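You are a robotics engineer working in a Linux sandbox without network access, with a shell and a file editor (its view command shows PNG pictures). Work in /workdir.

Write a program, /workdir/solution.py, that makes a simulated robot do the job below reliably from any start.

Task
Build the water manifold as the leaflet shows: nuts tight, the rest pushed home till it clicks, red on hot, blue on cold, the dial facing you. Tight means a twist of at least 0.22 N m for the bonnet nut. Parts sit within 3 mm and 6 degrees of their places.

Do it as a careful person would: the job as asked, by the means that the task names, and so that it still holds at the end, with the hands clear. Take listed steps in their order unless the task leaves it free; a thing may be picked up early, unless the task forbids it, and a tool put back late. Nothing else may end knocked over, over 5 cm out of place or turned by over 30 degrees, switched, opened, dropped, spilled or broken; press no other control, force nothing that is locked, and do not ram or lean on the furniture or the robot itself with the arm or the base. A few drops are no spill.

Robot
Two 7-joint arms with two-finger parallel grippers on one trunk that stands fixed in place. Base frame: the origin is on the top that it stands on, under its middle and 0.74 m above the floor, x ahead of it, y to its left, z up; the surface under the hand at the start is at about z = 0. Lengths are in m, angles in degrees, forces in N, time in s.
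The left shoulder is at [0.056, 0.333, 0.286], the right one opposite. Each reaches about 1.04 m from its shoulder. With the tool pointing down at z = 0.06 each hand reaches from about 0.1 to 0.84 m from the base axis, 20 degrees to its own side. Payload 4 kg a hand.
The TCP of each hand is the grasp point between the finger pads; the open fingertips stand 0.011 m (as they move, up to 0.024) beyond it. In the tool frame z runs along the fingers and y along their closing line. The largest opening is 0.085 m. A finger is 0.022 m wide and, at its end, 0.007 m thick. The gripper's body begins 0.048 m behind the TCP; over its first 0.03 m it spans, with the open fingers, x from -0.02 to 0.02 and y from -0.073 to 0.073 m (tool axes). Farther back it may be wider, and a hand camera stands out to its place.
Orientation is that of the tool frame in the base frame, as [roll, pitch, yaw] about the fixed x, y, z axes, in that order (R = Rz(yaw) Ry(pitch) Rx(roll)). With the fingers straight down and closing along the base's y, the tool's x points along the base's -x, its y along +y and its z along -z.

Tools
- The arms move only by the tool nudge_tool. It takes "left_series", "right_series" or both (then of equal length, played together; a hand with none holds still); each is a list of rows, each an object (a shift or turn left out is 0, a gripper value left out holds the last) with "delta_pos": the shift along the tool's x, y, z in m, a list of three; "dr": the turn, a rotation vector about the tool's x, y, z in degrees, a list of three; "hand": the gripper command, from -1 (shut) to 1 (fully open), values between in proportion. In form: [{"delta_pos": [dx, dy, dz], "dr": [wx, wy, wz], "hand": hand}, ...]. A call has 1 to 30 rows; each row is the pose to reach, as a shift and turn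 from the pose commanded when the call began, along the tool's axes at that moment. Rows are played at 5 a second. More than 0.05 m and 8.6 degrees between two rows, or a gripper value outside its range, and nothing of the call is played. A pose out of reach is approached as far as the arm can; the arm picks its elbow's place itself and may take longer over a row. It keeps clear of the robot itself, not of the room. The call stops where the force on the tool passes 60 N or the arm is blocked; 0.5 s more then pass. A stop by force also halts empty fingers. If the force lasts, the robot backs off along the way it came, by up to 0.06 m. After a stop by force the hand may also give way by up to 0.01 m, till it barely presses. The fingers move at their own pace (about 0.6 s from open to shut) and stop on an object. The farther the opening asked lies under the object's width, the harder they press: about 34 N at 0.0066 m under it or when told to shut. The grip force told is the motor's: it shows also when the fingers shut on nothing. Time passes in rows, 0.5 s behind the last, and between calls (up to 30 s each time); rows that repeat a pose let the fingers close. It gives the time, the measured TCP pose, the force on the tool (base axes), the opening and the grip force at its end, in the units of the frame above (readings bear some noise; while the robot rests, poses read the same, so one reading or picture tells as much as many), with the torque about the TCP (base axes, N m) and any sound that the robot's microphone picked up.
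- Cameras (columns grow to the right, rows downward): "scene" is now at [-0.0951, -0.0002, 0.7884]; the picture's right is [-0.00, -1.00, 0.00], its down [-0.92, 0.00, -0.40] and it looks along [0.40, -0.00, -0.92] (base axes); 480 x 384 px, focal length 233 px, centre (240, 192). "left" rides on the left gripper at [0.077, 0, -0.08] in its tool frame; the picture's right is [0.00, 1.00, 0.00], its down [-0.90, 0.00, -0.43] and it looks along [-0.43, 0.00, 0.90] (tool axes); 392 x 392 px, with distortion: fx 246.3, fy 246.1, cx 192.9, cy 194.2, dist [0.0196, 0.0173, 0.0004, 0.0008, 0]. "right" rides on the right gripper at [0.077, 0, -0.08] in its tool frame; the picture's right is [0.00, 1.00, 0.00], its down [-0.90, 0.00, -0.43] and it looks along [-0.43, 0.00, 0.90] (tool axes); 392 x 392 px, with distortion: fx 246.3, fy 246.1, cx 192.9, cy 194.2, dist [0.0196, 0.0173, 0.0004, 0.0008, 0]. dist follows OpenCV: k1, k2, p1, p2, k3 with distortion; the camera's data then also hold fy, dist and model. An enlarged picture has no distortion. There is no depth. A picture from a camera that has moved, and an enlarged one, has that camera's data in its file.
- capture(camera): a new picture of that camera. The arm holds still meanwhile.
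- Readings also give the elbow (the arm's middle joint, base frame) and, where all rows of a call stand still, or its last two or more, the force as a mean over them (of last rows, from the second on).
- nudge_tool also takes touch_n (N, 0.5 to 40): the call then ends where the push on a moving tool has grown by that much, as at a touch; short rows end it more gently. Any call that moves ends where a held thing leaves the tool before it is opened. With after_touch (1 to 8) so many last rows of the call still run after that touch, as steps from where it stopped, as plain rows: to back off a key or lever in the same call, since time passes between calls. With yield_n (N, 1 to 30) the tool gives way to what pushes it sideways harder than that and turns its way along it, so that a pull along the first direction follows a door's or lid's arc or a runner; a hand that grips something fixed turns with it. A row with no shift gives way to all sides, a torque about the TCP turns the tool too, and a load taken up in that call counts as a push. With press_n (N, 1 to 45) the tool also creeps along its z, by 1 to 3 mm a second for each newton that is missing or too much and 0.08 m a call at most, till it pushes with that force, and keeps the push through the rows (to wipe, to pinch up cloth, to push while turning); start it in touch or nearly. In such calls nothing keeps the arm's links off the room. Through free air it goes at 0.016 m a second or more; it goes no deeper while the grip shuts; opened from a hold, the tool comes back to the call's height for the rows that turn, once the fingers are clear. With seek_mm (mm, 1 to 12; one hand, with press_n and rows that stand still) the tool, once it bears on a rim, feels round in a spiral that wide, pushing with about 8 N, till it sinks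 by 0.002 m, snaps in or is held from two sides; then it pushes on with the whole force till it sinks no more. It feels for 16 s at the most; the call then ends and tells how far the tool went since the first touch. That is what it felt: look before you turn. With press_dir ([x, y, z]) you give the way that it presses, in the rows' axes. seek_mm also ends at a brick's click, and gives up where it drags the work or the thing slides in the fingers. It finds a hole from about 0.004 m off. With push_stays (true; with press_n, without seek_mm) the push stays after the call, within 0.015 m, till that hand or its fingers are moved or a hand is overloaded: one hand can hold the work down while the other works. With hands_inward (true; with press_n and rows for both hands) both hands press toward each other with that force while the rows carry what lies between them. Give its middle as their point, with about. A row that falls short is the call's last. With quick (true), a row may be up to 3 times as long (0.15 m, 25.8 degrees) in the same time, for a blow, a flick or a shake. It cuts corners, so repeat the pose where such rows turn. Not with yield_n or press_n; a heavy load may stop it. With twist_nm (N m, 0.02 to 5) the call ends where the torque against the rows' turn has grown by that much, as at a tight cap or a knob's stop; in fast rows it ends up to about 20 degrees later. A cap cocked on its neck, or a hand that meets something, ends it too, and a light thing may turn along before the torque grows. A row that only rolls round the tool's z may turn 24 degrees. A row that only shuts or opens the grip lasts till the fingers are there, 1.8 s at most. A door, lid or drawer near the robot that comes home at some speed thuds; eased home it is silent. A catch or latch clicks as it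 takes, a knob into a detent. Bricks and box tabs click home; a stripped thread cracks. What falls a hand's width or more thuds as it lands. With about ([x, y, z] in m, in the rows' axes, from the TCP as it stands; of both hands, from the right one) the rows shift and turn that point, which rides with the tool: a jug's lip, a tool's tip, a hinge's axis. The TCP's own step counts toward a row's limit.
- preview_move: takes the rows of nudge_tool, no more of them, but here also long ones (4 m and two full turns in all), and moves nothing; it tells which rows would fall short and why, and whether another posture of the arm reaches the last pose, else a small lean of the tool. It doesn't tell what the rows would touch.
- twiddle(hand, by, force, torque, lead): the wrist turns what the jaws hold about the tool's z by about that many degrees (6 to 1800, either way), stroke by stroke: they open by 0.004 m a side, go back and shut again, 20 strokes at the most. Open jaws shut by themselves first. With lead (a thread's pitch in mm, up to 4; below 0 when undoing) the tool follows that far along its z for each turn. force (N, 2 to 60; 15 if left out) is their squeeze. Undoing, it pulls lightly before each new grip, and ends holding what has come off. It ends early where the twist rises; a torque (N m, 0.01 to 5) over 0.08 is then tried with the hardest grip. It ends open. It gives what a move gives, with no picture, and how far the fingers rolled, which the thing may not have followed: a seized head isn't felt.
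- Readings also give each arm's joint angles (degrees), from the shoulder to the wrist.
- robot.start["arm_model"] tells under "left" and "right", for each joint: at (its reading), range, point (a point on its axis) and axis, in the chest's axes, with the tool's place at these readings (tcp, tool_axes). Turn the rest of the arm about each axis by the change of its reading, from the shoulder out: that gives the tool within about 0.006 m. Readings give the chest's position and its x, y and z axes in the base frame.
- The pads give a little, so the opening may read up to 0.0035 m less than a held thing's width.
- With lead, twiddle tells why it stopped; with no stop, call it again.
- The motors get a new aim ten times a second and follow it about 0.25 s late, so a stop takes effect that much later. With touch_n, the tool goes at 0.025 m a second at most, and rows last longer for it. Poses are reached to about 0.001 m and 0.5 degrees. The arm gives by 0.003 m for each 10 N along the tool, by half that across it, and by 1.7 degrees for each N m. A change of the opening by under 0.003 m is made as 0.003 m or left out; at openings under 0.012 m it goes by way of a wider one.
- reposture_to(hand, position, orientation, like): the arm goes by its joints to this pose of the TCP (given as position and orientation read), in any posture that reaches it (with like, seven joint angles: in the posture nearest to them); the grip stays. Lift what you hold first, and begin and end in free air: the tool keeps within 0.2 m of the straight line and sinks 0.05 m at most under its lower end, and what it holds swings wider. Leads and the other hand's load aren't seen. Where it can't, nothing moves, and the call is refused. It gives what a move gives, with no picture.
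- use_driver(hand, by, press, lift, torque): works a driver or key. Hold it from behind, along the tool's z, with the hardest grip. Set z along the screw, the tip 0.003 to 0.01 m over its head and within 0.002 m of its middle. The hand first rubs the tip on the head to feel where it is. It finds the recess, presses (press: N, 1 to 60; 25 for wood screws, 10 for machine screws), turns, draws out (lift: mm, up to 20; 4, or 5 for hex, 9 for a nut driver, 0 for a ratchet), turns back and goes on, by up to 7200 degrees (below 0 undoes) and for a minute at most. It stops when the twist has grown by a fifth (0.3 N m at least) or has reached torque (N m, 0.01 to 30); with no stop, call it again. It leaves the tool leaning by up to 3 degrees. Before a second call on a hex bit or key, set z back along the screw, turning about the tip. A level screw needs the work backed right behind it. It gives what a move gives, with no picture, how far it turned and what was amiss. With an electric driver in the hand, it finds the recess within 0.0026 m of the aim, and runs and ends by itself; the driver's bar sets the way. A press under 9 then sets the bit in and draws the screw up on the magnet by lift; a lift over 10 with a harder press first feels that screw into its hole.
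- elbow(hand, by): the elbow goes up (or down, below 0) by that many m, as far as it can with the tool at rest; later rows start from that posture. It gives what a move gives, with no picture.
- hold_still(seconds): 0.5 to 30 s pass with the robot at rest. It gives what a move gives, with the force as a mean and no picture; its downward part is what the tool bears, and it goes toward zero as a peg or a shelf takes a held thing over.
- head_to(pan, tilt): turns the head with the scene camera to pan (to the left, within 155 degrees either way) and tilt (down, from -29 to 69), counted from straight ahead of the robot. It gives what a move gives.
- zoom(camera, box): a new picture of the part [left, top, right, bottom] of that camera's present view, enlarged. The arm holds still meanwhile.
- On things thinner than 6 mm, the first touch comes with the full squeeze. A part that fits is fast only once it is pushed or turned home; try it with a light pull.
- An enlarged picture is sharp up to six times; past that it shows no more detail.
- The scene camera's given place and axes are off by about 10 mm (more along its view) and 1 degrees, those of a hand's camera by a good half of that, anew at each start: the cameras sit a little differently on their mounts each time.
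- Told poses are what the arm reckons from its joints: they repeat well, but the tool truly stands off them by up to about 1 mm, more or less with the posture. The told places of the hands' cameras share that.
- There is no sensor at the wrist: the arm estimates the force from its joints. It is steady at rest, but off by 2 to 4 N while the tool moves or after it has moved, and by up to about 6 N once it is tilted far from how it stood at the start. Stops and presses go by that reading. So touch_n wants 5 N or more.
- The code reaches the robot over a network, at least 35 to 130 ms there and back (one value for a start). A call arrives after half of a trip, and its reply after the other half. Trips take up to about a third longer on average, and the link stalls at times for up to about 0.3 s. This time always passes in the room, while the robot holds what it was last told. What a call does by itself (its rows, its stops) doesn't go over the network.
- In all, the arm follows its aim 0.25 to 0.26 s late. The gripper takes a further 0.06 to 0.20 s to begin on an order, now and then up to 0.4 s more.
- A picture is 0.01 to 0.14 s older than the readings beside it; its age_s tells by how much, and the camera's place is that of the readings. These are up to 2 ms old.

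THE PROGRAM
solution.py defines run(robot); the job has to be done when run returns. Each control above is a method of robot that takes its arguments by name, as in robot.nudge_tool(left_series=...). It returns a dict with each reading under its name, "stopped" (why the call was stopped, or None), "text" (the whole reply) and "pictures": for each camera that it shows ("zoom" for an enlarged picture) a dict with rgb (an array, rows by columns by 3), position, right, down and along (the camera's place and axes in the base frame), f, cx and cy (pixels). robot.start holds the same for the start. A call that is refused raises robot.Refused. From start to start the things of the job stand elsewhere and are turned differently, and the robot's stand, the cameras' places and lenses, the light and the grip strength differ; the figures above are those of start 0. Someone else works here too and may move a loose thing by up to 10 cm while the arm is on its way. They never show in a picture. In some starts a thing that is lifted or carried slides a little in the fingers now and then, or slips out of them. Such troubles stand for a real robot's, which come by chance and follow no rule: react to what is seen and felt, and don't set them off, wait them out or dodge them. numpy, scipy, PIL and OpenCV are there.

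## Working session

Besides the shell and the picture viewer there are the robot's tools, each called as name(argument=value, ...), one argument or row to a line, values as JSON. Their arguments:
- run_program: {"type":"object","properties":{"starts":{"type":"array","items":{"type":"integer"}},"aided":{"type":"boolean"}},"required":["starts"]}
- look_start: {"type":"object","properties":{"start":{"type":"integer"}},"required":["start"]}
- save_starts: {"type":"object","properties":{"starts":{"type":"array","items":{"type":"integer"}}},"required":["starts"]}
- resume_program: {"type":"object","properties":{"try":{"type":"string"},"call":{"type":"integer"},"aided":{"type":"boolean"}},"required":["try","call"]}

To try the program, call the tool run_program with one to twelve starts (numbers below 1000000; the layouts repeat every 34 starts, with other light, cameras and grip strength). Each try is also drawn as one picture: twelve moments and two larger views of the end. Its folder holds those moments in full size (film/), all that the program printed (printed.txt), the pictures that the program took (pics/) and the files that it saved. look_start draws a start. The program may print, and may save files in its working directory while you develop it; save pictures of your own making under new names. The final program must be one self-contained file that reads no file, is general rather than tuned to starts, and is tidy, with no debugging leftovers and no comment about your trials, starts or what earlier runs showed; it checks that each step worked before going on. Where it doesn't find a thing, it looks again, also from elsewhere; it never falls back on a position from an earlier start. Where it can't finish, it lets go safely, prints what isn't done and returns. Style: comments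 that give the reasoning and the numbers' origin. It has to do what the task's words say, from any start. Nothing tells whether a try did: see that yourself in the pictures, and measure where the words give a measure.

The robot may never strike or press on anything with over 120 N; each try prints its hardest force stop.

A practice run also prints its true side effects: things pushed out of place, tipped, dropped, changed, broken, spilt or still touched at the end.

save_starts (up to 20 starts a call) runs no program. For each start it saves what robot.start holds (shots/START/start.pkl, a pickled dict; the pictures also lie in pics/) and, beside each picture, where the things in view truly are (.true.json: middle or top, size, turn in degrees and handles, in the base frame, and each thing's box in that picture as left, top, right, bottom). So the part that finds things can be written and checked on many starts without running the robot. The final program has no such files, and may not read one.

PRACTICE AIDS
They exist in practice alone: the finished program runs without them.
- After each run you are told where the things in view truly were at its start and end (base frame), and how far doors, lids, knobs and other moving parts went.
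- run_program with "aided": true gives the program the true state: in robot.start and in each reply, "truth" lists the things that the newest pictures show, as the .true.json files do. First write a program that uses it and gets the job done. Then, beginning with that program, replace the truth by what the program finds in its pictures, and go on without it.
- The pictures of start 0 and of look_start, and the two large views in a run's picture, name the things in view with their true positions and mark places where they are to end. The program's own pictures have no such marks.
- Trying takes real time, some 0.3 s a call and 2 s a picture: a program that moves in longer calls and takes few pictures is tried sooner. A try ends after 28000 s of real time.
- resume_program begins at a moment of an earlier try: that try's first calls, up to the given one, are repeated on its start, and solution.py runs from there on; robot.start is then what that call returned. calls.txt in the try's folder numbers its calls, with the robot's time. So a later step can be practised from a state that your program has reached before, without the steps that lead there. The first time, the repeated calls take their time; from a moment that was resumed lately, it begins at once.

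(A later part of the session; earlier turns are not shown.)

```bash
cd /workdir && wc -l src/*.py && cat src/1_geometry.py src/2_kit.py src/4_robot.py
```

```text
   162 src/1_geometry.py
   294 src/2_kit.py
   270 src/3_vision.py
   240 src/3b_finder.py
   264 src/4_robot.py
   250 src/5_room.py
   249 src/6_sight.py
   280 src/7_planner.py
   317 src/8_fitter.py
  2326 total
"""Builds the water manifold as its leaflet shows.

The leaflet's order is: cartridges, bonnet nuts, valve wheels, pipe stubs, hammer arresters, gauge.
The program finds the manifold and calibrates its cameras on it. Then it takes each part through
one cycle: look, plan, grasp, measure the part in the fingers, put it in, make it fast, check it.

Unless said otherwise, places are in the bench frame: its origin is on the bench top under the
middle of the manifold, x points to the back of the board, y to the hot end, z up. Poses are 4 x 4
matrices, lengths are in m and angles in degrees. The tables of dimensions are in mm.
"""
import collections
import functools
import itertools
import math
import re

import cv2
import numpy as np
from scipy import ndimage
from scipy.optimize import least_squares
from scipy.sparse.csgraph import dijkstra
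from scipy.spatial.transform import Rotation

MM = 0.001
X, Y, Z = np.eye(3)


class Setback(Exception):
    """A step did not work out; the caller looks again and tries anew."""


class Refusal(Setback):
    """The robot would not do what it was asked, and nothing has moved."""


# ------------------------------------------------------------------------------------------------
# Geometry
# ------------------------------------------------------------------------------------------------

def norm(v):
    return np.linalg.norm(v, axis=-1)


def unit(v):
    return v / np.maximum(norm(v), 1e-12)[..., None]


def frame(rotation=np.eye(3), position=(0, 0, 0)):
    pose = np.eye(4)
    pose[:3, :3], pose[:3, 3] = rotation, position
    return pose


def shift(offset):
    return frame(position=offset)


def turn(axis, degrees):
    return frame(Rotation.from_rotvec(np.asarray(axis) * degrees, degrees=True).as_matrix())


def small_move(six):
    """The pose made of a shift (first three numbers) and a rotation vector in degrees."""
    return frame(cv2.Rodrigues(np.radians(np.asarray(six[3:], float)))[0], six[:3])


def about(point, move):
    """The same move, with its rotation taken about a point."""
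    return shift(point) @ move @ shift(-np.asarray(point))


def inverse(pose):
    return frame(pose[:3, :3].T, -pose[:3, :3].T @ pose[:3, 3])


def apply(pose, points):
    """Points carried by one pose, or by each of a stack of poses."""
    if pose.ndim == 2:
        return points @ pose[:3, :3].T + pose[:3, 3]
    return points @ pose[:, :3, :3].transpose(0, 2, 1) + pose[:, None, :3, 3]


def rotation_between(a, b):
    """The rotation vector (degrees, in the axes of pose a) that leads from pose a to pose b."""
    return Rotation.from_matrix(a[:3, :3].T @ b[:3, :3]).as_rotvec(degrees=True)


def angle_between(u, v):
    return math.degrees(math.acos(np.clip(unit(u) @ unit(v), -1, 1)))


def align(u, v):
    """The least rotation that takes direction u to direction v."""
    axis = np.cross(u, v)
    if norm(axis) < 1e-9:
        axis = np.cross(u, (0.36, 0.48, 0.8))
    return turn(unit(axis), angle_between(u, v))


def between(a, b, share):
    """The pose that share of the way from a to b."""
    turned = a @ small_move([0, 0, 0, *(rotation_between(a, b) * share)])
    return frame(turned[:3, :3], a[:3, 3] + (b[:3, 3] - a[:3, 3]) * share)


def box(x, y, z, pose=np.eye(4)):
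    """A solid box from its three ranges in mm."""
    low, high = np.sort(np.array([x, y, z], float).T * MM, axis=0)
    return pose @ shift((low + high) / 2), (high - low) / 2, False


def rod(a, b, radius):
    """A solid cylinder from its two ends and radius in mm."""
    a, b = np.array(a, float) * MM, np.array(b, float) * MM
    half = np.array([radius * MM, radius * MM, norm(b - a) / 2])
    return shift((a + b) / 2) @ align(Z, b - a), half, True


def moved(pose, solids):
    return [(pose @ place, half, is_round) for place, half, is_round in solids]


def distance(solids, points, within=0.06):
    """Signed distance from each point to the nearest solid, cut off at `within`."""
    flat = np.float32(points).reshape(-1, 3)
    order = np.argsort(flat[:, 2])  # most solids are low, so most points can be passed over
    flat = np.ascontiguousarray(flat[order].T)
    nearest = np.full(len(order), within, np.float32)
    for pose, half, is_round in solids:
        centre, extent = np.float32(pose[:3, 3]), np.float32(abs(pose[:3, :3]) @ half + within)
        x, y, _ = flat[:, :np.searchsorted(flat[2], centre[2] + extent[2])]
        near = np.flatnonzero((abs(x - centre[0]) < extent[0]) & (abs(y - centre[1]) < extent[1]))
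        if len(near):
            x, y, z = abs(np.float32(pose[:3, :3].T) @ (flat[:, near] - centre[:, None]))
            a, b, c = np.float32(half)
            over = (np.hypot(x, y) - a, z - c) if is_round else (x - a, y - b, z - c)
            outside = np.sqrt(sum(np.maximum(o, 0) ** 2 for o in over))
            nearest[near] = np.minimum(nearest[near], outside + np.minimum(np.maximum.reduce(over), 0))
    result = np.empty_like(nearest)
    result[order] = nearest
    return result.reshape(points.shape[:-1])


def hidden(solids, eye, points, skin=0.7 * MM):
    """Which points have a solid between them and the eye. Each solid is shrunk by `skin`, so that
    it doesn't hide its own surface."""
    blocked = np.zeros(len(points), bool)
    for pose, half, is_round in solids:
        half = half - skin
        start = (eye - pose[:3, 3]) @ pose[:3, :3]
        way = (points - eye) @ pose[:3, :3] + 1e-12
        first, second = (-half - start) / way, (half - start) / way
        enter, leave = np.minimum(first, second), np.maximum(first, second)
        if is_round:
            a, b = (way[:, :2] ** 2).sum(1), way[:, :2] @ start[:2]
            square = b * b - a * (start[:2] @ start[:2] - half[0] ** 2)
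            root = np.sqrt(np.maximum(square, 0))
            enter[:, 0], leave[:, 0] = (-b - root) / a, (-b + root) / a
        blocked |= np.maximum(enter.max(1), 0) < np.minimum(leave.min(1), 1)
    return blocked


# ------------------------------------------------------------------------------------------------
# The kit. All its dimensions were measured in calibrated, enlarged pictures.
# ------------------------------------------------------------------------------------------------

RED, BLUE, COPPER, BRASS, PALE, DARK, WOOD, BARE, ANY = range(9)  # materials; BARE is the bench top

VALVES = ((134.7, RED), (67.9, RED), (-67.9, BLUE), (-134.7, BLUE))  # y, and hot or cold
ARRESTER_SOCKETS, GAUGE_SOCKET = (199.6, -199.6), -2.95              # y
CLIPS = ((162, RED), (101, RED), (-33, BLUE), (-162, BLUE))          # y
BOARD_X, BOARD_Y, BOARD_TOP = (-75.2, 49.8), (-244.5, 244.5), 18
BLOCK_X, BLOCK_Y, BLOCK_TOP = (-38, 87.8), (292.3, 417.5), 19        # one each side
CRADLE_X, CRADLE_Y, CRADLE_TOP = (-173, -101), (180, 268), 8         # one each side
LABEL_X, LABEL_Y = (-70.2, -57.6), 28.7                              # y: each way from its valve
PIPE_Z, NECK_TOP, SOCKET_TOP, PORT_FACE = 45.6, 85, 79.6, -46.3
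BENCH_X, BENCH_Y = (-460, 350), (-600, 600)
CARTRIDGE_HEIGHT = 0.052  # m; no other part is laid out as tall


def manifold_solids():
    solids = [rod((0, -232, PIPE_Z), (0, 232, PIPE_Z), 16.5)]
    for y, _ in CLIPS:
        solids += [box((-25, 25), (y - 8, y + 8), (0, 44)), rod((0, y - 8, PIPE_Z), (0, y + 8, PIPE_Z), 19)]
    for y, _ in VALVES:
        solids += [rod((0, y, PIPE_Z), (0, y, 73), 16.5), rod((0, y, 70), (0, y, NECK_TOP), 15),
                   rod((0, y, PIPE_Z), (PORT_FACE, y, PIPE_Z), 13.2)]
    return solids + [rod((0, y, PIPE_Z), (0, y, SOCKET_TOP), 12.8) for y in (*ARRESTER_SOCKETS, GAUGE_SOCKET)]


def woodwork_solids():
    solids = [box(BOARD_X, BOARD_Y, (-5, BOARD_TOP))]
    for side in (1, -1):
        solids.append(box(BLOCK_X, np.multiply(BLOCK_Y, side), (-5, BLOCK_TOP)))
        for x in (CRADLE_X[0] + 6, CRADLE_X[1] - 6):  # two rails with a peg each side of a stub
            solids.append(box((x - 6, x + 6), np.multiply(CRADLE_Y, side), (-5, CRADLE_TOP)))
            solids += [box((x - 6, x + 6), (y * side - 1.5, y * side + 1.5), (0, 15))
                       for y in (190.5, 213.5, 234.5, 257.5)]
    return solids


def on_bench(points, margin=0.0):
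    low, high = np.array([BENCH_X, BENCH_Y]).T * MM
    return ((points[..., :2] > low + margin) & (points[..., :2] < high - margin)).all(-1)


def support(point):
    """The height of what a part at this place rests on."""
    x, y = point[0] / MM, abs(point[1]) / MM
    for (x0, x1), (y0, y1), top in ((BOARD_X, BOARD_Y, BOARD_TOP), (BLOCK_X, BLOCK_Y, BLOCK_TOP),
                                    (CRADLE_X, CRADLE_Y, CRADLE_TOP)):
        if x0 < x < x1 and y0 < y < y1:
            return top * MM
    return 0.0


MANIFOLD = manifold_solids()
FIXTURES = MANIFOLD + woodwork_solids()
LABELS = [box(LABEL_X, (y - LABEL_Y, y + LABEL_Y), (BOARD_TOP - 1, BOARD_TOP + 1)) for y, _ in VALVES]
# The leaflet is an A3 card that leans back on a stand; its origin is the middle of its foot.
LEAFLET_LEAN, LEAFLET_HALF = turn(Y, 30), 211
LEAFLET = [box((-3, 40), (-214, 214), (-20, 310), LEAFLET_LEAN), box((60, 210), (-214, 214), (0, 100)),
           box((110, 210), (-214, 214), (0, 190))]
# The bench is in a corner: one wall is behind it and one at its cold end. They are drawn about
# 10 mm too near, since they are only to be kept clear of.
WALLS = [box((360, 900), (-900, 1500), (-500, 2000)), box((-1500, 900), (-1200, -615), (-500, 2000))]
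BENCH = [box((-1500, 900), (-900, 900), (-300, 0))]


def circle(pose, radius, z, count):
    """Points and tangents of a circle about a pose's z axis (mm)."""
    a = (np.arange(count) + 0.5) * 2 * np.pi / count
    outward = np.stack([np.cos(a), np.sin(a), 0 * a], 1)
    return apply(pose, (outward * radius + Z * z) * MM), np.cross(Z, outward) @ pose[:3, :3].T


def line(a, b, count):
    """Points and tangents of a line (mm)."""
    a, b = np.array(a, float) * MM, np.array(b, float) * MM
    return a + ((np.arange(count) + 0.5) / count)[:, None] * (b - a), np.tile(unit(b - a), (count, 1))


def rectangle(x, y, z, spacing):
    corners = np.array([(x[0], y[0], z), (x[1], y[0], z), (x[1], y[1], z), (x[0], y[1], z)], float)
    return [line(a, b, max(2, int(norm(b - a) / spacing)))
            for a, b in zip(corners, np.roll(corners, 1, 0))]


def gather(curves):
    """Joins ((points, tangents), material) entries into three arrays."""
    return (np.vstack([c[0] for c, _ in curves]), np.vstack([c[1] for c, _ in curves]),
            np.concatenate([np.full(len(c[0]), material) for c, material in curves]))


class BenchModel:
    """The sharp edges and the colours of the fixtures, on which the cameras are calibrated."""
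    solids = FIXTURES
    centre = np.zeros(3)

    def __init__(self):
        curves = [(side, WOOD) for side in rectangle(BOARD_X, BOARD_Y, BOARD_TOP - 1, 12)]  # bevelled
        for y, colour in VALVES:
            label = rectangle(LABEL_X, (y - LABEL_Y, y + LABEL_Y), BOARD_TOP + 0.2, 5)
            curves += [(side, colour) for side in label]
            curves.append((circle(shift(Y * y * MM), 10.4, 82.9, 20), BRASS))
        for y in (*ARRESTER_SOCKETS, GAUGE_SOCKET):
            curves.append((circle(shift(Y * y * MM), 7.6, 78.05, 28), ANY))
        patches = [((x, y + dy, 60), BRASS) for y, _ in VALVES for x in (-34, -22, -10) for dy in (-7, 7)]
        patches += [((x, y, 62), colour) for y, colour in CLIPS for x in (-12, -6, 0, 6, 12)]
        patches += [((-88, y, 0), BARE) for y in range(-165, 166, 22)]
        for side in (1, -1):
            curves += [(edge, WOOD) for edge in rectangle(BLOCK_X, np.multiply(BLOCK_Y, side), BLOCK_TOP - 1, 12)]
            patches += [((x, y * side, BOARD_TOP), WOOD) for x in (-68, -54, -40) for y in (18, 180, 208, 236)]
            patches += [((x, y * side, BLOCK_TOP), WOOD) for x in (-30, 25, 80) for y in (300, 355, 410)]
            patches += [((x, y * side, 0), BARE) for x in (-30, 5, 40) for y in (262, 280, 440)]
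            patches += [((x, y * side, 0), BARE) for x in (-52, 110) for y in (310, 355, 400)]
        points, tangents, materials = gather(curves)
        self.outline = points, tangents, materials
        self.patches = np.array([p for p, _ in patches]) * MM, np.array([m for _, m in patches])
        # Bores and bevels are not part of the solids, so sight of their rims is tested higher up.
        self.lookouts = points + Z * MM * np.where(points[:, 2:] > 70 * MM, 2.5, 1)

    def edges(self, eye):
        seen = ~hidden(self.solids, eye, self.lookouts)
        return tuple(a[seen] for a in self.outline)


class Kind:
    """One kind of loose part, made of cylinders. Its z runs from the end that goes in first.

    A body is (pose of its axis, cylinders, rings, faces): cylinders are (from z, to z, radius,
    material), rings are circular edges (z, radius, material), and faces are flat coloured rings
    (z, radius, material, which way it faces).
    """

    def __init__(self, name, count, bodies, rests):
        self.name, self.family, self.count, self.bodies = name, name.split()[-1], count, bodies
        self.round = len(bodies) == 1
        self.usual = list(rests)[:1 if self.round else 2]  # the first rests are the common ones
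        self.solids = [solid for pose, cylinders, _, _ in bodies for z0, z1, radius, _ in cylinders
                       for solid in moved(pose, [rod(Z * z0, Z * z1, radius)])]
        self.rings = gather([(circle(pose, radius, z, int(14 + 1.6 * radius)), material)
                             for pose, _, rings, _ in bodies for z, radius, material in rings])
        skin, hull = [], []
        for pose, cylinders, _, faces in bodies:
            for z0, z1, radius, material in cylinders:
                for z in np.linspace(z0 + 2, z1 - 2, 2 + int((z1 - z0) / 9)):
                    points, tangents = circle(pose, radius, z, int(5 + 0.6 * radius))
                    skin.append(((points, np.cross(tangents, pose[:3, 2])), material))
                hull += [circle(pose, radius, z, int(4 + 0.8 * radius))[0]
                         for z in np.linspace(z0, z1, 2 + int((z1 - z0) / 12))]
            for z, radius, material, way in faces:
                points = circle(pose, radius, z, int(2 + radius))[0]
                skin.append(((points, np.tile(pose[:3, 2] * way, (len(points), 1))), material))
        self.skin = gather(skin)  # points, outward normals, materials
        self.hull = np.vstack(hull)
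        self.centre = (self.hull.min(0) + self.hull.max(0)) / 2
        self.radius = norm(self.hull - self.centre).max()
        # The ways it can rest on a level surface, with its centre over the origin.
        self.rests = {}
        for rest, (rotation, height) in rests.items():
            self.rests[rest] = shift(Z * height * MM) @ rotation @ shift(-self.centre)
< truncated lines 334-435 >
... if kind.round else 0, 3)
    return Part(kind, pose, min(kind.rests, key=lambda rest: norm(kind.rests[rest][2, up] - pose[2, up])))


class Slot:
    """Where a part belongs. Outward from there, at `entry` mm it can first meet its seat, and at
    `loose` mm it stops until it is screwed or pushed home."""

    def __init__(self, name, position, entry, loose, rotation=np.eye(4)):
        self.kind, self.entry, self.loose = KINDS[name], entry * MM, loose * MM
        self.pose = shift(np.array(position) * MM) @ rotation
        self.out = self.pose[:3, 2]
        # A round part may go in at any turn about its axis, and a stub with either end.
        self.poses = np.array([self.pose @ turn(Z, a) for a in range(0, 360 if self.kind.round else 1, 15)])
        if self.kind.family == "stub":
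            self.poses = np.vstack([self.poses, self.poses @ about(self.kind.centre, turn(X, 180))])
        self.part, self.done, self.tries = None, False, 0  # the tries are those to make it fast

    def __str__(self):
        return f"the {self.kind.name} at y = {self.pose[1, 3] / MM:.0f} mm"


def leaflet_steps():
    """The slots of each step of the leaflet, from the hot end to the cold."""
    shade = {RED: "red", BLUE: "blue"}
    return [[Slot("valve cartridge", (0, y, 62), 23, 0) for y, _ in VALVES],
            [Slot("bonnet nut", (0, y, 74.8), 39.2, 4.6) for y, _ in VALVES],
            [Slot(f"{shade[colour]} valve wheel", (0, y, 102), 12, 1) for y, colour in VALVES],
            [Slot(f"{shade[colour]} pipe stub", (-25.5, y, PIPE_Z), 20.8, 1.5, turn(Y, -90)) for y, colour in VALVES],
            [Slot("hammer arrester", (0, y, 63.6), 16, 1.5) for y in ARRESTER_SOCKETS],
            [Slot("pressure gauge", (0, GAUGE_SOCKET, 63.6), 16, 1.5, turn(Z, 180))]]


# ------------------------------------------------------------------------------------------------
# The robot: its shape, its postures and its moves.
# ------------------------------------------------------------------------------------------------

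UPPER_ARM, FOREARM, HAND = 0.4208, 0.3143, 0.3095  # shoulder to elbow to wrist to TCP (arm_model)
WIDEST = 0.085
DOWN = np.diag([-1.0, 1.0, -1.0, 1.0])             # fingers down, camera on the robot's side
SWIVELS = np.arange(-60, 61, 15)                   # elbow places tried, from straight up


def fingertip(gap):
    """How far the fingertips stand beyond the TCP. They swing on 57.5 mm links."""
    return math.sqrt(0.0575 ** 2 - (gap / 2 - 0.0055) ** 2) - 0.033


def fingertip_corners(gap):
    return np.array([(x, y, fingertip(gap)) for x in (-0.011, 0.011) for y in (-gap / 2 - 0.012, gap / 2 + 0.012)])


def finger_solids(gap):
    """The gripper in the tool frame, as measured in pictures taken by the other hand."""
    def link(a, b, half_width, half_thickness):
        a, b = np.array([0, *a]), np.array([0, *b])
        middle = shift((a + b) / 2 * MM) @ turn(X, math.degrees(math.atan2(a[1] - b[1], b[2] - a[2])))
        return box(*np.outer((half_width, half_thickness, norm(b - a) / 2 + 4), (-1, 1)), middle)

    g, tip = gap / 2 / MM, fingertip(gap) / MM
    solids = [box((-20, 20), (-64 - g / 4, 64 + g / 4), (-82, -64))]
    for s in (1, -1):
        solids += [box((-11, 11), (s * g, s * (g + 7)), (tip - 6, tip)),
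                   box((-11, 11), (s * g, s * (g + 13)), (tip - 40, tip - 6)),
                   box((-15, 15), (s * g, s * (g + 31)), (tip - 56, tip - 40)),
                   link((s * (g + 25.5), tip - 51), (s * (57 + g / 4), -66), 15, 7),
                   link((s * (g + 7.5), tip - 44.5), (s * 13, -77), 19.5, 6)]
    return solids


WRIST_SOLIDS = [box((-38, 38), (-70, 70), (-102, -80)), box((-55, -30), (-25, 25), (-121, -85)),
                box((40, 98), (-21, 21), (-117, -83)), box((20, 80), (-48, 48), (-168, -138)),
                rod((0, 0, -102), (0, 0, -345), 47)]


@functools.lru_cache(None)
def hand_cloud(gap_mm):
    """Points all over the hand, and the room that each is to keep: the farther from the fingertips,
    the less sure its place, and the wider apart the points."""
    gap, points = gap_mm * MM, []
    for pose, half, is_round in finger_solids(gap) + WRIST_SOLIDS:
        spacing = 0.007 + 0.11 * (fingertip(gap) - pose[2, 3])
        if is_round:
            points += [circle(pose, half[0] / MM, z / MM, 10)[0] for z in np.linspace(-half[2], half[2], 7)]
        else:
            grid = np.array(list(itertools.product(*(np.linspace(-h, h, 2 + int(2 * h / spacing)) for h in half))))
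            points.append(apply(pose, grid[np.isclose(abs(grid), half).any(1)]))
    points = np.vstack(points)
    return points, np.minimum(0.07 * (fingertip(gap) - points[:, 2]), 0.012)


def spin(axis, degrees):
    """Rotation matrices about the y (1) or z (2) axis, for an array of angles."""
    i, j = (axis + 1) % 3, (axis + 2) % 3
    matrices = np.zeros((*np.shape(degrees), 3, 3))
    matrices[..., axis, axis] = 1
    matrices[..., i, i] = matrices[..., j, j] = np.cos(np.radians(degrees))
    matrices[..., j, i] = np.sin(np.radians(degrees))
    matrices[..., i, j] = -matrices[..., j, i]
    return matrices


def ball_joint(angles):
    return spin(2, angles[..., 0]) @ spin(1, angles[..., 1]) @ spin(2, angles[..., 2])


def ball_angles(m):
    """The z, y, z angles of rotation matrices, with the middle one positive."""
    return np.degrees(np.stack([np.arctan2(m[..., 1, 2], m[..., 0, 2]), np.arccos(np.clip(m[..., 2, 2], -1, 1)),
                                np.arctan2(m[..., 2, 1], -m[..., 2, 0])], -1))


def wrapped(degrees):
    return (degrees + 180) % 360 - 180


def camera_pose(picture):
    axes = Rotation.from_matrix(np.stack([picture["right"], picture["down"], picture["along"]], 1))
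    return frame(axes.as_matrix(), picture["position"])


class Link:
    """The robot's controls, with its latest readings and a count of the clicks heard."""

    def __init__(self, robot):
        self.robot, self.readings, self.clicks = robot, dict(robot.start), 0

    def call(self, control, **arguments):
        try:
            reply = getattr(self.robot, control)(**arguments)
        except self.robot.Refused as refusal:
            raise Refusal(f"{control} was refused: {refusal}") from refusal
        self.readings.update(reply)
        self.clicks += any(row.startswith("heard") and ("snap" in row or "click" in row)
                           for row in reply["text"].splitlines())
        return reply


class Camera:
    """A camera with the correction of its told pose, and the bench's pose in the base frame."""

    def __init__(self, link, name):
        self.link, self.name = link, name
        self.bench, self.correction = np.eye(4), np.eye(4)
        self.lens = link.readings["pictures"][name]
        self.cast = colour_cast(self.lens["rgb"])

    def snapshot(self, pixel, factor, blockers):
        """A picture enlarged by a factor round a pixel."""
        size = np.array(self.lens["rgb"].shape[1::-1])
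        half = size / 2 / factor
        middle = np.clip(pixel, half, size - half)
        reply = self.link.call("zoom", camera=self.name, box=[*map(float, middle - half), *map(float, middle + half)])
        picture = reply["pictures"]["zoom"]
        view = View(picture, inverse(self.bench) @ camera_pose(picture) @ self.correction, self.cast, blockers)
        view.told = camera_pose(picture)
        return view

    def aim(self, camera, point, width, blockers):
        """A picture that is `width` m wide at a point, taken from the camera's present pose."""
        local = apply(inverse(camera), point)
        pixel = np.array([self.lens["cx"], self.lens["cy"]]) + self.lens["f"] * local[:2] / max(local[2], 0.01)
        factor = self.lens["rgb"].shape[1] / self.lens["f"] * local[2] / width
        return self.snapshot(pixel, np.clip(factor, 1, 6), blockers)


class Arm(Camera):
    """One arm with its hand and hand camera. Each arm has a bench pose of its own, which takes up
    the error of its own reckoning."""

    def __init__(self, link, side):
        super().__init__(link, side)
        model = link.readings["arm_model"][side]
        self.low, self.high = np.array(model["range"]).T
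        self.shoulder = np.array(link.readings["chest position"]) + model["point"][0] * np.array([1, 1, 0])
        # The way each joint counts, against a chain of turns about z, y, z, y, z, y, z.
        self.signs = np.array([-1, 1, 1, 1, 1, 1, 1] if side == "left" else [1, 1, -1, 1, -1, 1, -1])
        self.told_mount = inverse(self.pose) @ camera_pose(self.lens)
        self.trail = []  # its last waypoints, as (pose, joints)

    def reading(self, name):
        return np.array(self.link.readings[f"{self.name}_{name}"])

    @property
    def pose(self):
        turned = Rotation.from_euler("xyz", self.reading("orientation"), degrees=True).as_matrix()
        return inverse(self.bench) @ frame(turned, self.reading("position"))

    @property
    def joints(self):
        return self.reading("joint angles")

    @property
    def gap(self):
        return float(np.clip(self.reading("finger_gap"), 0, WIDEST))

    @property
    def force(self):
        return self.reading("force") @ self.bench[:3, :3]

    @property
    def mount(self):
        return self.told_mount @ self.correction

    def forward(self, joints):
        """Elbows, wrists and tool poses of postures. Side offsets of 6 mm in the links are left out."""
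        angles, base = joints * self.signs, inverse(self.bench)
        upper = base[:3, :3] @ ball_joint(angles[..., :3])
        fore = upper @ spin(1, angles[..., 3])
        elbows = apply(base, self.shoulder) + UPPER_ARM * upper[..., 2]
        wrists = elbows + FOREARM * fore[..., 2]
        tools = np.zeros((*joints.shape[:-1], 4, 4))
        tools[..., :3, :3] = fore @ ball_joint(angles[..., 4:]) * (-1, -1, 1)
        tools[..., :3, 3], tools[..., 3, 3] = wrists + HAND * tools[..., :3, 2], 1
        return elbows, wrists, tools

    def postures(self, tools):
        """For each tool pose and each swivel of the elbow: the joints, and how many degrees the
        nearest of them is from its limit (below 0: out of reach)."""
        tools = (self.bench @ tools)[:, None]
        span = tools[..., :3, 3] - HAND * tools[..., :3, 2] - self.shoulder
        length, way = norm(span)[..., None], unit(span)
        along = (length ** 2 + UPPER_ARM ** 2 - FOREARM ** 2) / (2 * length)
        up = unit(Z - way * way[..., 2:])
        swivel = np.radians(SWIVELS)[:, None]
        aside = np.cos(swivel) * up + np.sin(swivel) * np.cross(way, up)
        elbow = along * way + np.sqrt(np.maximum(UPPER_ARM ** 2 - along ** 2, 1e-6)) * aside
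        upper, fore = unit(elbow), unit(span - elbow)
        cosine = (upper * fore).sum(-1)
        bend, inward = np.degrees(np.arccos(np.clip(cosine, -1, 1))), unit(fore - cosine[..., None] * upper)
        axes = np.stack([inward, np.cross(upper, inward), upper], -1)
        first = ball_angles(axes)
        # An upper arm that leans back is a negative second joint, not half a turn of its neighbours.
        first = np.where(abs(first[..., 2:]) > 90, wrapped(first * (1, -1, 1) + (180, 0, 180)), first)
        last = ball_angles(np.swapaxes(axes @ spin(1, bend), -1, -2) @ tools[..., :3, :3] * (-1, -1, 1))
        joints = np.concatenate([first, bend[..., None], last], -1) * self.signs
        # A nearly straight elbow is as bad as a limit: it leaves no reach for the last corrections.
        margins = np.minimum(np.minimum(joints - self.low, self.high - joints).min(-1), 0.5 * (bend - 18))
        return joints, np.where(abs(along[..., 0]) < UPPER_ARM, margins, -90)

    def link_cloud(self, joints):
        """Points along the upper arm and forearm, with the arm's radius at each."""
        elbows, wrists, _ = self.forward(joints)
        shoulder = apply(inverse(self.bench), self.shoulder)
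        points = ([shoulder + (elbows - shoulder) * s for s in (0.4, 0.55, 0.7, 0.85, 1)]
                  + [elbows + (wrists - elbows) * s for s in (0.2, 0.4, 0.6, 0.8, 1)])
        return np.stack(points, -2), np.array([55, 55, 60, 68, 72, 62, 52, 50, 52, 58]) * MM

    def base_solids(self):
        foot = inverse(self.bench) @ shift(self.shoulder * (1, 1, 0))
        return moved(foot, [rod((0, 0, -5), (0, 0, 240), 49), rod((0, 0, 225), (0, 0, 340), 70),
                            box((-60, 0), (-25, 25), (-5, 100))])

    def moving_solids(self):
        elbow, wrist = apply(inverse(self.bench), self.reading("elbow")), apply(self.pose, -Z * HAND)
        shoulder = apply(inverse(self.bench), self.shoulder)
        return ([rod(shoulder / MM, (elbow + unit(elbow - shoulder) * 0.05) / MM, 68), rod(elbow / MM, wrist / MM, 58)]
                + moved(self.pose, finger_solids(self.gap) + WRIST_SOLIDS))

    def picture(self, point, width, blockers=()):
        return self.aim(self.pose @ self.mount, point, width,
                        [*blockers, *moved(self.pose, finger_solids(self.gap))])

    def play(self, poses, gap=None, **options):
        """Plays tool poses as rows. Rows count from the commanded pose, which in free air is the
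        measured one. Returns whether all were played."""
        start = self.pose
        rows = [{"delta_pos": (inverse(start) @ pose)[:3, 3].tolist(), "dr": rotation_between(start, pose).tolist()}
                for pose in poses]
        if gap is not None:
            rows = [{**row, "hand": float(np.clip(2 * gap / WIDEST - 1, -1, 1))} for row in rows]
        return not self.link.call("nudge_tool", **{f"{self.name}_series": rows}, **options)["stopped"]

    def slide(self, goal, stride=0.02, **options):
        """A straight move in rows of a given length, with two more rows in which to settle."""
        start = self.pose
        count = math.ceil(max(norm(goal[:3, 3] - start[:3, 3]) / stride, norm(rotation_between(start, goal)) / 7, 1))
        if count > 28:
            return self.slide(between(start, goal, 0.5), stride, **options) and self.slide(goal, stride, **options)
        return self.play([between(start, goal, min(1, k / count)) for k in range(1, count + 3)], **options)

    def set_gap(self, gap):
        self.play([self.pose] * 2, gap)

    def misses(self, goal):
        """How far the tool is from a pose; a degree counts as a millimetre."""
        return norm(goal[:3, 3] - self.pose[:3, 3]) + norm(rotation_between(self.pose, goal)) * MM

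    def swing(self, goal, joints):
        """A move by the joints, which unlike rows leaves no doubt where the elbow ends."""
        target = self.bench @ goal
        reply = self.link.call("reposture_to", hand=self.name, position=target[:3, 3].tolist(), like=joints.tolist(),
                               orientation=Rotation.from_matrix(target[:3, :3]).as_euler("xyz", degrees=True).tolist())
        if reply["stopped"]:
            raise Setback(f"the {self.name} arm was stopped: {reply['stopped']}")
```

```bash
cd /workdir && cat src/8_fitter.py
```

```text
# ------------------------------------------------------------------------------------------------
# The job.
# ------------------------------------------------------------------------------------------------

TOUCH = 8            # N; the force reading wanders by up to 4 N while the arm moves
PRESS = 38           # N; push fits take up to 30 N
NUT_TORQUE = 0.33    # N m: half as much again as is asked; the fingers slip only at about 0.5
NUT_PITCH = 1.5      # mm
NUT_RUN = 1080       # degrees from where a nut first sits to where it is tight
# Where a part is offered to its seat, if it bears on the rim: the middle, then rings round it.
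OFFSETS = [(0, 0)] + [(radius * math.cos(a), radius * math.sin(a))
                      for radius, first in ((2 * MM, 0), (3.5 * MM, 45)) for a in np.radians(np.add((0, 180, 90, 270), first))]

# The sway of a fingertip that presses. A stub that has stopped short droops by 4 mm and jams; the
# first of these places is up for it.
SWAY = np.array([(2, 0), (4, 0), (5, 0), (5, 2), (3, 3), (3, 0), (3, -3), (5, -2), (7, 0), (3, 0), (0, 3), (0, 0), (0, -3), (0, 0)]) * MM

Held = collections.namedtuple("Held", "arm part hold width likeness sure")  # sure: the hold is known to about 1 mm


class Fitter:
    def __init__(self, robot):
        self.room, self.steps = Room(robot), leaflet_steps()
        self.sight, self.planner = Sight(self.room), Planner(self.room)
        self.held = None

    # -- Taking and carrying ---------------------------------------------------------------------

    def pick(self, plan):
        """Takes a part after a close look at it. Returns False if that look calls for a new plan."""
        room, arm, part = self.room, plan.arm, plan.part
        room.go(arm, part.pose @ inverse(plan.hold) @ shift(-Z * APPROACH), plan.joints)
        room.failures.append((arm, arm.pose))  # until the part is in hand
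        rest, centre = part.rest, part.centre
        self.sight.update(self.sight.hand_picture(arm, centre, 0.26))
        if part not in room.loose or part.rest != rest or norm(part.centre - centre) > 0.01:
            return False
        above, tool, lifted = way_in(part.pose @ inverse(plan.hold))
        cost, gap = self.planner.opening(room.obstacles(arm, but=part), part, tool, plan.width)
        if np.isinf(cost):
            return False
        arm.slide(above, gap=gap)
        if arm.slide(tool, stride=0.005, touch_n=TOUCH) and arm.misses(tool) < 0.004:
            arm.set_gap(0)
        if abs(arm.gap - plan.width) > 3.5 * MM:  # the pads give by up to that much
            arm.set_gap(gap)
            arm.slide(above)
            self.sight.update(self.sight.hand_picture(arm, part.centre, 0.3))
            raise Setback(f"the fingers did not get hold of a {part.kind.name}")
        room.failures.pop()
        room.loose.remove(part)
        self.held = self.hold_at_rest(plan)
        arm.play([shift(Z * LIFT) @ tool, *(between(shift(Z * LIFT) @ tool, lifted, share) for share in (0.2, 0.4, 0.7, 1, 1))])
        self.check_held()
        return True

    def picture_of_held(self, arm, kind, hold):
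        return self.sight.hand_picture(arm, apply(arm.pose @ hold, kind.centre), 0.1 + 2 * kind.radius)

    def hold_at_rest(self, plan):
        """How a part sits in the fingers that have just closed. While it still rests on the bench
        its height is known, which makes one picture enough."""
        arm, part = plan.arm, plan.part
        view = self.picture_of_held(arm, part.kind, plan.hold)
        fit = settle([view], part, 1.5 * MM, self.room.part_solids())
        pose = (fit if fit and fit.score > STILL_THERE else part).pose
        return Held(arm, part, inverse(arm.pose) @ pose, plan.width, Likeness(view, part.kind, pose), part.rest != LEANING)

    def check_held(self):
        arm, part = self.held.arm, self.held.part
        if arm.gap < self.held.width - 4 * MM and arm.gap < 0.7 * self.held.width:
            self.held = None
            self.sight.suspect(arm.pose[:3, 3])
            raise Setback(f"a {part.kind.name} slipped out of the fingers")

    def measure_hold(self):
        """Looks whether the part has slid down between the pads or turned about them. Returns the view."""
        self.check_held()
        arm, part, hold, _, likeness, sure = self.held
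        view, pose, y = self.picture_of_held(arm, part.kind, hold), arm.pose @ hold, arm.pose[:3, 1]
        fall = unit(y * y[2] - Z)

        def fit(doubt):
            ways = freedoms([fall], [y], doubt, doubt / MM) + freedoms([np.cross(y, fall)], (), 0.15 * doubt)
            return fit_edges([view], likeness, pose, ways)

        as_before = fit(0.02 * MM)[1]
        slid, score, _ = max(fit(1.5 * MM), fit(5 * MM), key=lambda result: result[1])
        # A change of background alone lets a wrong pose gain up to 0.2. Of a stub only the two ends
        # show, which tells that it has slid but not well how.
        if score > as_before + 0.25:
            self.held = self.held._replace(hold=inverse(arm.pose) @ slid, sure=sure and score > 0.6 and part.kind.family != "stub")
        elif 0 < as_before < 0.35:
            self.held = self.held._replace(sure=False)
        return view

    def carry(self, place, rise, out):
        """Brings the held part to `rise` m short of where `place(arm, part, hold, width)` puts it.
        Returns that pose of the part, and a view from there."""
        for _ in range(4):
            arm, part, hold, width, *_ = self.held
            placing = place(arm, part, hold, width)
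            if not placing:
                raise Setback(f"the {part.kind.name} sits too badly in the fingers")
            self.room.go(arm, shift(out * rise) @ placing.goal @ inverse(hold), placing.joints, apply(hold, part.kind.hull))
            view = self.measure_hold()
            if not self.held.sure or norm(apply(self.held.hold, part.kind.hull) - apply(hold, part.kind.hull)).max() < 0.004:
                return placing.goal, view
            arm.slide(shift(out * 0.015) @ arm.pose)
        raise Setback(f"the {part.kind.name} keeps sliding in the fingers")

    def let_go(self):
        arm, width = self.held.arm, self.held.width
        arm.set_gap(width + RELEASE)
        self.held = None
        arm.slide(arm.pose @ shift(-Z * APPROACH), stride=0.012)

    def put_down(self, place):
        """Sets the held part down on the bench, by touch."""
        arm, kind = self.held.arm, self.held.part.kind
        goal, _ = self.carry(place, APPROACH, Z)
        tool = goal @ inverse(self.held.hold)
        if arm.slide(shift(Z * 0.005) @ tool, stride=0.005, touch_n=TOUCH):
            arm.slide(shift(Z * -0.001) @ tool, stride=0.001, touch_n=TOUCH)
        self.check_held()
        self.let_go()
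        self.room.loose.append(resting_part(kind, goal))
        self.sight.update(self.sight.hand_picture(arm, goal[:3, 3], 0.26))

    def empty_hand(self):
        """After a setback: whatever is still in the fingers goes back on the bench."""
        def place(arm, part, hold, width):
            spots = self.planner.free_spots(part, arm.pose[:3, 3])
            return self.planner.onto_bench(arm, part, hold, width, spots) or self.planner.anyhow(arm, part, hold, width)

        if self.held:
            self.check_held()
            self.put_down(place)

    # -- Putting in and making fast --------------------------------------------------------------

    def offer(self, slot, offset):
        """Brings the held part to its slot and slides it in by touch. Returns whether it went in."""
        room, arm, kind = self.room, self.held.arm, slot.kind
        goal, view = self.carry(functools.partial(self.planner.into_slot, slot=slot), slot.entry + STANDOFF, slot.out)
        if not self.held.sure:
            arm.slide(shift(slot.out * 0.015) @ arm.pose)
            raise Setback(f"the {kind.name} has shifted in the fingers, and is to be taken anew")
        seeming = self.sight.local_shift(view, room.part_solids() + moved(arm.pose @ self.held.hold, kind.solids))
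        home = shift(seeming + slot.pose[:3, :2] @ offset) @ goal @ inverse(self.held.hold)
        # The last rows are of 1.5 mm, since the arm stops a row late: that adds no more than 6 N.
        if arm.slide(shift(slot.out * (slot.entry + 3 * MM)) @ home, stride=0.004, touch_n=TOUCH):
            arm.slide(shift(slot.out * (slot.loose - 1.5 * MM)) @ home, stride=0.0015, touch_n=TOUCH + 2)
        if (arm.pose[:3, 3] - home[:3, 3]) @ slot.out < slot.loose + 3.5 * MM:
            self.check_held()
            return True
        arm.slide(shift(slot.out * (slot.entry + STANDOFF)) @ home, stride=0.005)
        return False

    def push(self, slot):
        """Pushes the held part on with 20 N, which is about what the pads hold, and eases off again."""
        arm = self.held.arm
        give = 0.45 * MM if slot.out[2] > 0.5 else 0.75 * MM  # per newton, along and across the tool
        goal = shift(-slot.out * (4 * MM + 20 * give)) @ arm.pose
        if arm.slide(goal, stride=0.001, touch_n=20):  # with no stop, the arm is still aiming at the goal
            arm.play([arm.pose @ inverse(goal) @ arm.pose] * 3)

    def put_in(self, slot):
        """Puts the held part into its slot, and looks that it has stayed there."""
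        room, arm, family = self.room, self.held.arm, slot.kind.family
        clicks = room.link.clicks
        if not any(self.offer(slot, offset) for offset in OFFSETS):
            raise Setback(f"{slot} did not find its seat")
        if family not in ("cartridge", "nut") and room.link.clicks == clicks:
            self.push(slot)
        self.let_go()
        slot.part = Part(slot.kind, slot.pose)
        room.fitted.append(slot.part)
        if room.link.clicks == clicks:
            self.confirm(arm, slot)
        slot.done = family == "cartridge" or room.link.clicks > clicks  # a cartridge just drops in

    def seen_in(self, arm, slot):
        """The pose of the part in a slot as a hand camera sees it, or None if it doesn't."""
        view = self.sight.hand_picture(arm, slot.part.centre, 0.2)
        ways = (freedoms([slot.out], (), 2.5 * MM) + freedoms(slot.pose[:3, :2].T, (), 0.4 * MM)
                + freedoms((), [Z] * (not slot.kind.round), 0, 8))
        pose, score, share_seen = judge([view], slot.kind, shift(slot.out * slot.loose) @ slot.pose, ways,
                                        self.room.part_solids(but=slot.part))
        return pose if score > 0.55 and share_seen > 0.3 else None

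    def confirm(self, arm, slot):
        """Looks at the part in a slot, if need be from other sides. One that isn't there is lost."""
        for yaw in (None, 0, 60, -60):
            if yaw is not None:
                angles = itertools.product(range(yaw - 20, yaw + 21, 20), (-15, 0))
                tools, joints, cost = self.room.viewpoints(arm, slot.part.centre, 0.24, angles)
                if np.isinf(cost.min()):
                    continue
                self.room.go(arm, tools[cost.argmin()], joints[cost.argmin()])
            if (pose := self.seen_in(arm, slot)) is not None:
                return pose
        self.room.fitted.remove(slot.part)
        self.sight.suspect(slot.part.centre)
        slot.part = None
        raise Setback(f"{slot} has not stayed in its seat")

    def go_above(self, tools, gap, part):
        arm, tool, joints = self.planner.from_above(tools, gap, part)
        self.room.go(arm, shift(Z * APPROACH) @ tool, joints)
        arm.set_gap(gap)
        return arm, tool

    def press_home(self, slot):
        """Presses on a part's outer end with the shut fingers until it clicks."""
        link, end = self.room.link, apply(slot.pose, Z * (slot.kind.hull[:, 2].max() + slot.loose + 6 * MM))
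        if slot.out[2] > 0.5:  # with the fingertips
            tools = [shift(end + Z * fingertip(0)) @ turn(Z, yaw) @ DOWN for yaw in range(0, 360, 15)]
        else:  # with the fingers' sides
            tools = [shift(end + slot.out * 0.011 + Z * (fingertip(0) - 0.01)) @ turn(Z, yaw) @ DOWN for yaw in (0, 180)]
        arm, tool = self.go_above(np.array(tools), 0, slot.part)
        clicks = link.clicks
        arm.slide(tool, stride=0.005, touch_n=TOUCH)
        arm.slide(shift(-slot.out * 0.012) @ tool, stride=0.001, touch_n=TOUCH)
        for sway in (np.zeros((10, 2)), SWAY):
            if link.clicks == clicks:
                arm.play([shift(slot.pose[:3, :2] @ place) @ arm.pose for place in sway], press_n=PRESS,
                         press_dir=(-slot.out @ arm.pose[:3, :3]).tolist())
        arm.play([shift(slot.out * back) @ arm.pose for back in (0.015, 0.03, 0.04, 0.04, 0.04)])  # a press aims that deep
        arm.slide(shift(Z * APPROACH) @ arm.pose)
        if link.clicks == clicks:
            self.confirm(arm, slot)
            raise Setback(f"{slot} did not click")

    def tighten(self, slot):
        """Screws a nut down until the wrist feels the torque."""
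        grip = slot.pose[:3, 3] + Z * (slot.loose + 3 * MM + fingertip(0.037))
        arm, tool = self.go_above(np.array([shift(grip) @ turn(Z, yaw) @ DOWN for yaw in range(0, 360, 15)]), 0.052, slot.part)
        turned, tight = 0, False
        if arm.slide(tool, stride=0.005, touch_n=TOUCH):
            while not tight and turned < 2 * NUT_RUN:
                text = self.room.link.call("twiddle", hand=arm.name, by=720, lead=NUT_PITCH, torque=NUT_TORQUE, force=20)["text"]
                rolled = abs(float(re.search(r"fingers rolled: *(-?[\d.]+)", text)[1]))
                tight, turned = "rose to the torque" in text, turned + max(rolled, 200)
        arm.slide(shift(Z * APPROACH) @ arm.pose, stride=0.012)
        if not tight:
            raise Setback(f"{slot} did not come tight")

    # -- The order of work -----------------------------------------------------------------------

    def carry_out(self, plan, slot):
        """Takes a part to its slot, or without one to the place on the bench that was planned."""
        if not self.pick(plan):
            return
        if slot:
            self.put_in(slot)
        else:
            goals = plan.placing.goal[None]
            self.put_down(lambda *how: self.planner.placing(*how, goals, APPROACH, Z))

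    def advance(self, slots):
        """Does the next thing for a step. Returns False once there is nothing left to do."""
        self.empty_hand()
        for slot in slots:
            if slot.part and not slot.done and slot.tries < 3:
                slot.tries += 1
                self.tighten(slot) if slot.kind.family == "nut" else self.press_home(slot)
                slot.done = True
                return True
        empty = [slot for slot in slots if not slot.part]
        if empty:
            self.sight.take_stock([slot.kind for slot in empty])
            self.carry_out(*self.planner.next_move(empty))
        return bool(empty)

    def make_room(self):
        self.empty_hand()
        self.sight.take_stock([])
        plan = self.planner.early_move(self.steps)
        if plan:
            self.carry_out(plan, None)
        return bool(plan)

    def build(self):
        if not persist(self.sight.calibrate, 2):
            return
        persist(self.make_room, 4)
        self.assemble()

    def assemble(self):
        for slots in self.steps:
            if not persist(lambda: self.advance(slots), 6 * len(slots) + 8):
                break  # the leaflet's order is binding

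    def withdraw(self):
        persist(self.empty_hand, 3)
        for arm in self.room.arms:
            persist(lambda: self.room.park(arm), 2)


def persist(action, times):
    """Repeats an action until it has nothing left to do. Returns whether it got that far."""
    for _ in range(times):
        try:
            if not action():
                return True
        except Setback as setback:
            print(f"Setback: {setback}.")
    return False


def run(robot):
    fitter = Fitter(robot)
    fitter.build()
    fitter.withdraw()
    undone = [str(slot) for slots in fitter.steps for slot in slots if not slot.done]
    print(f"Not done: {', '.join(undone)}." if undone else "The manifold is built.")
```

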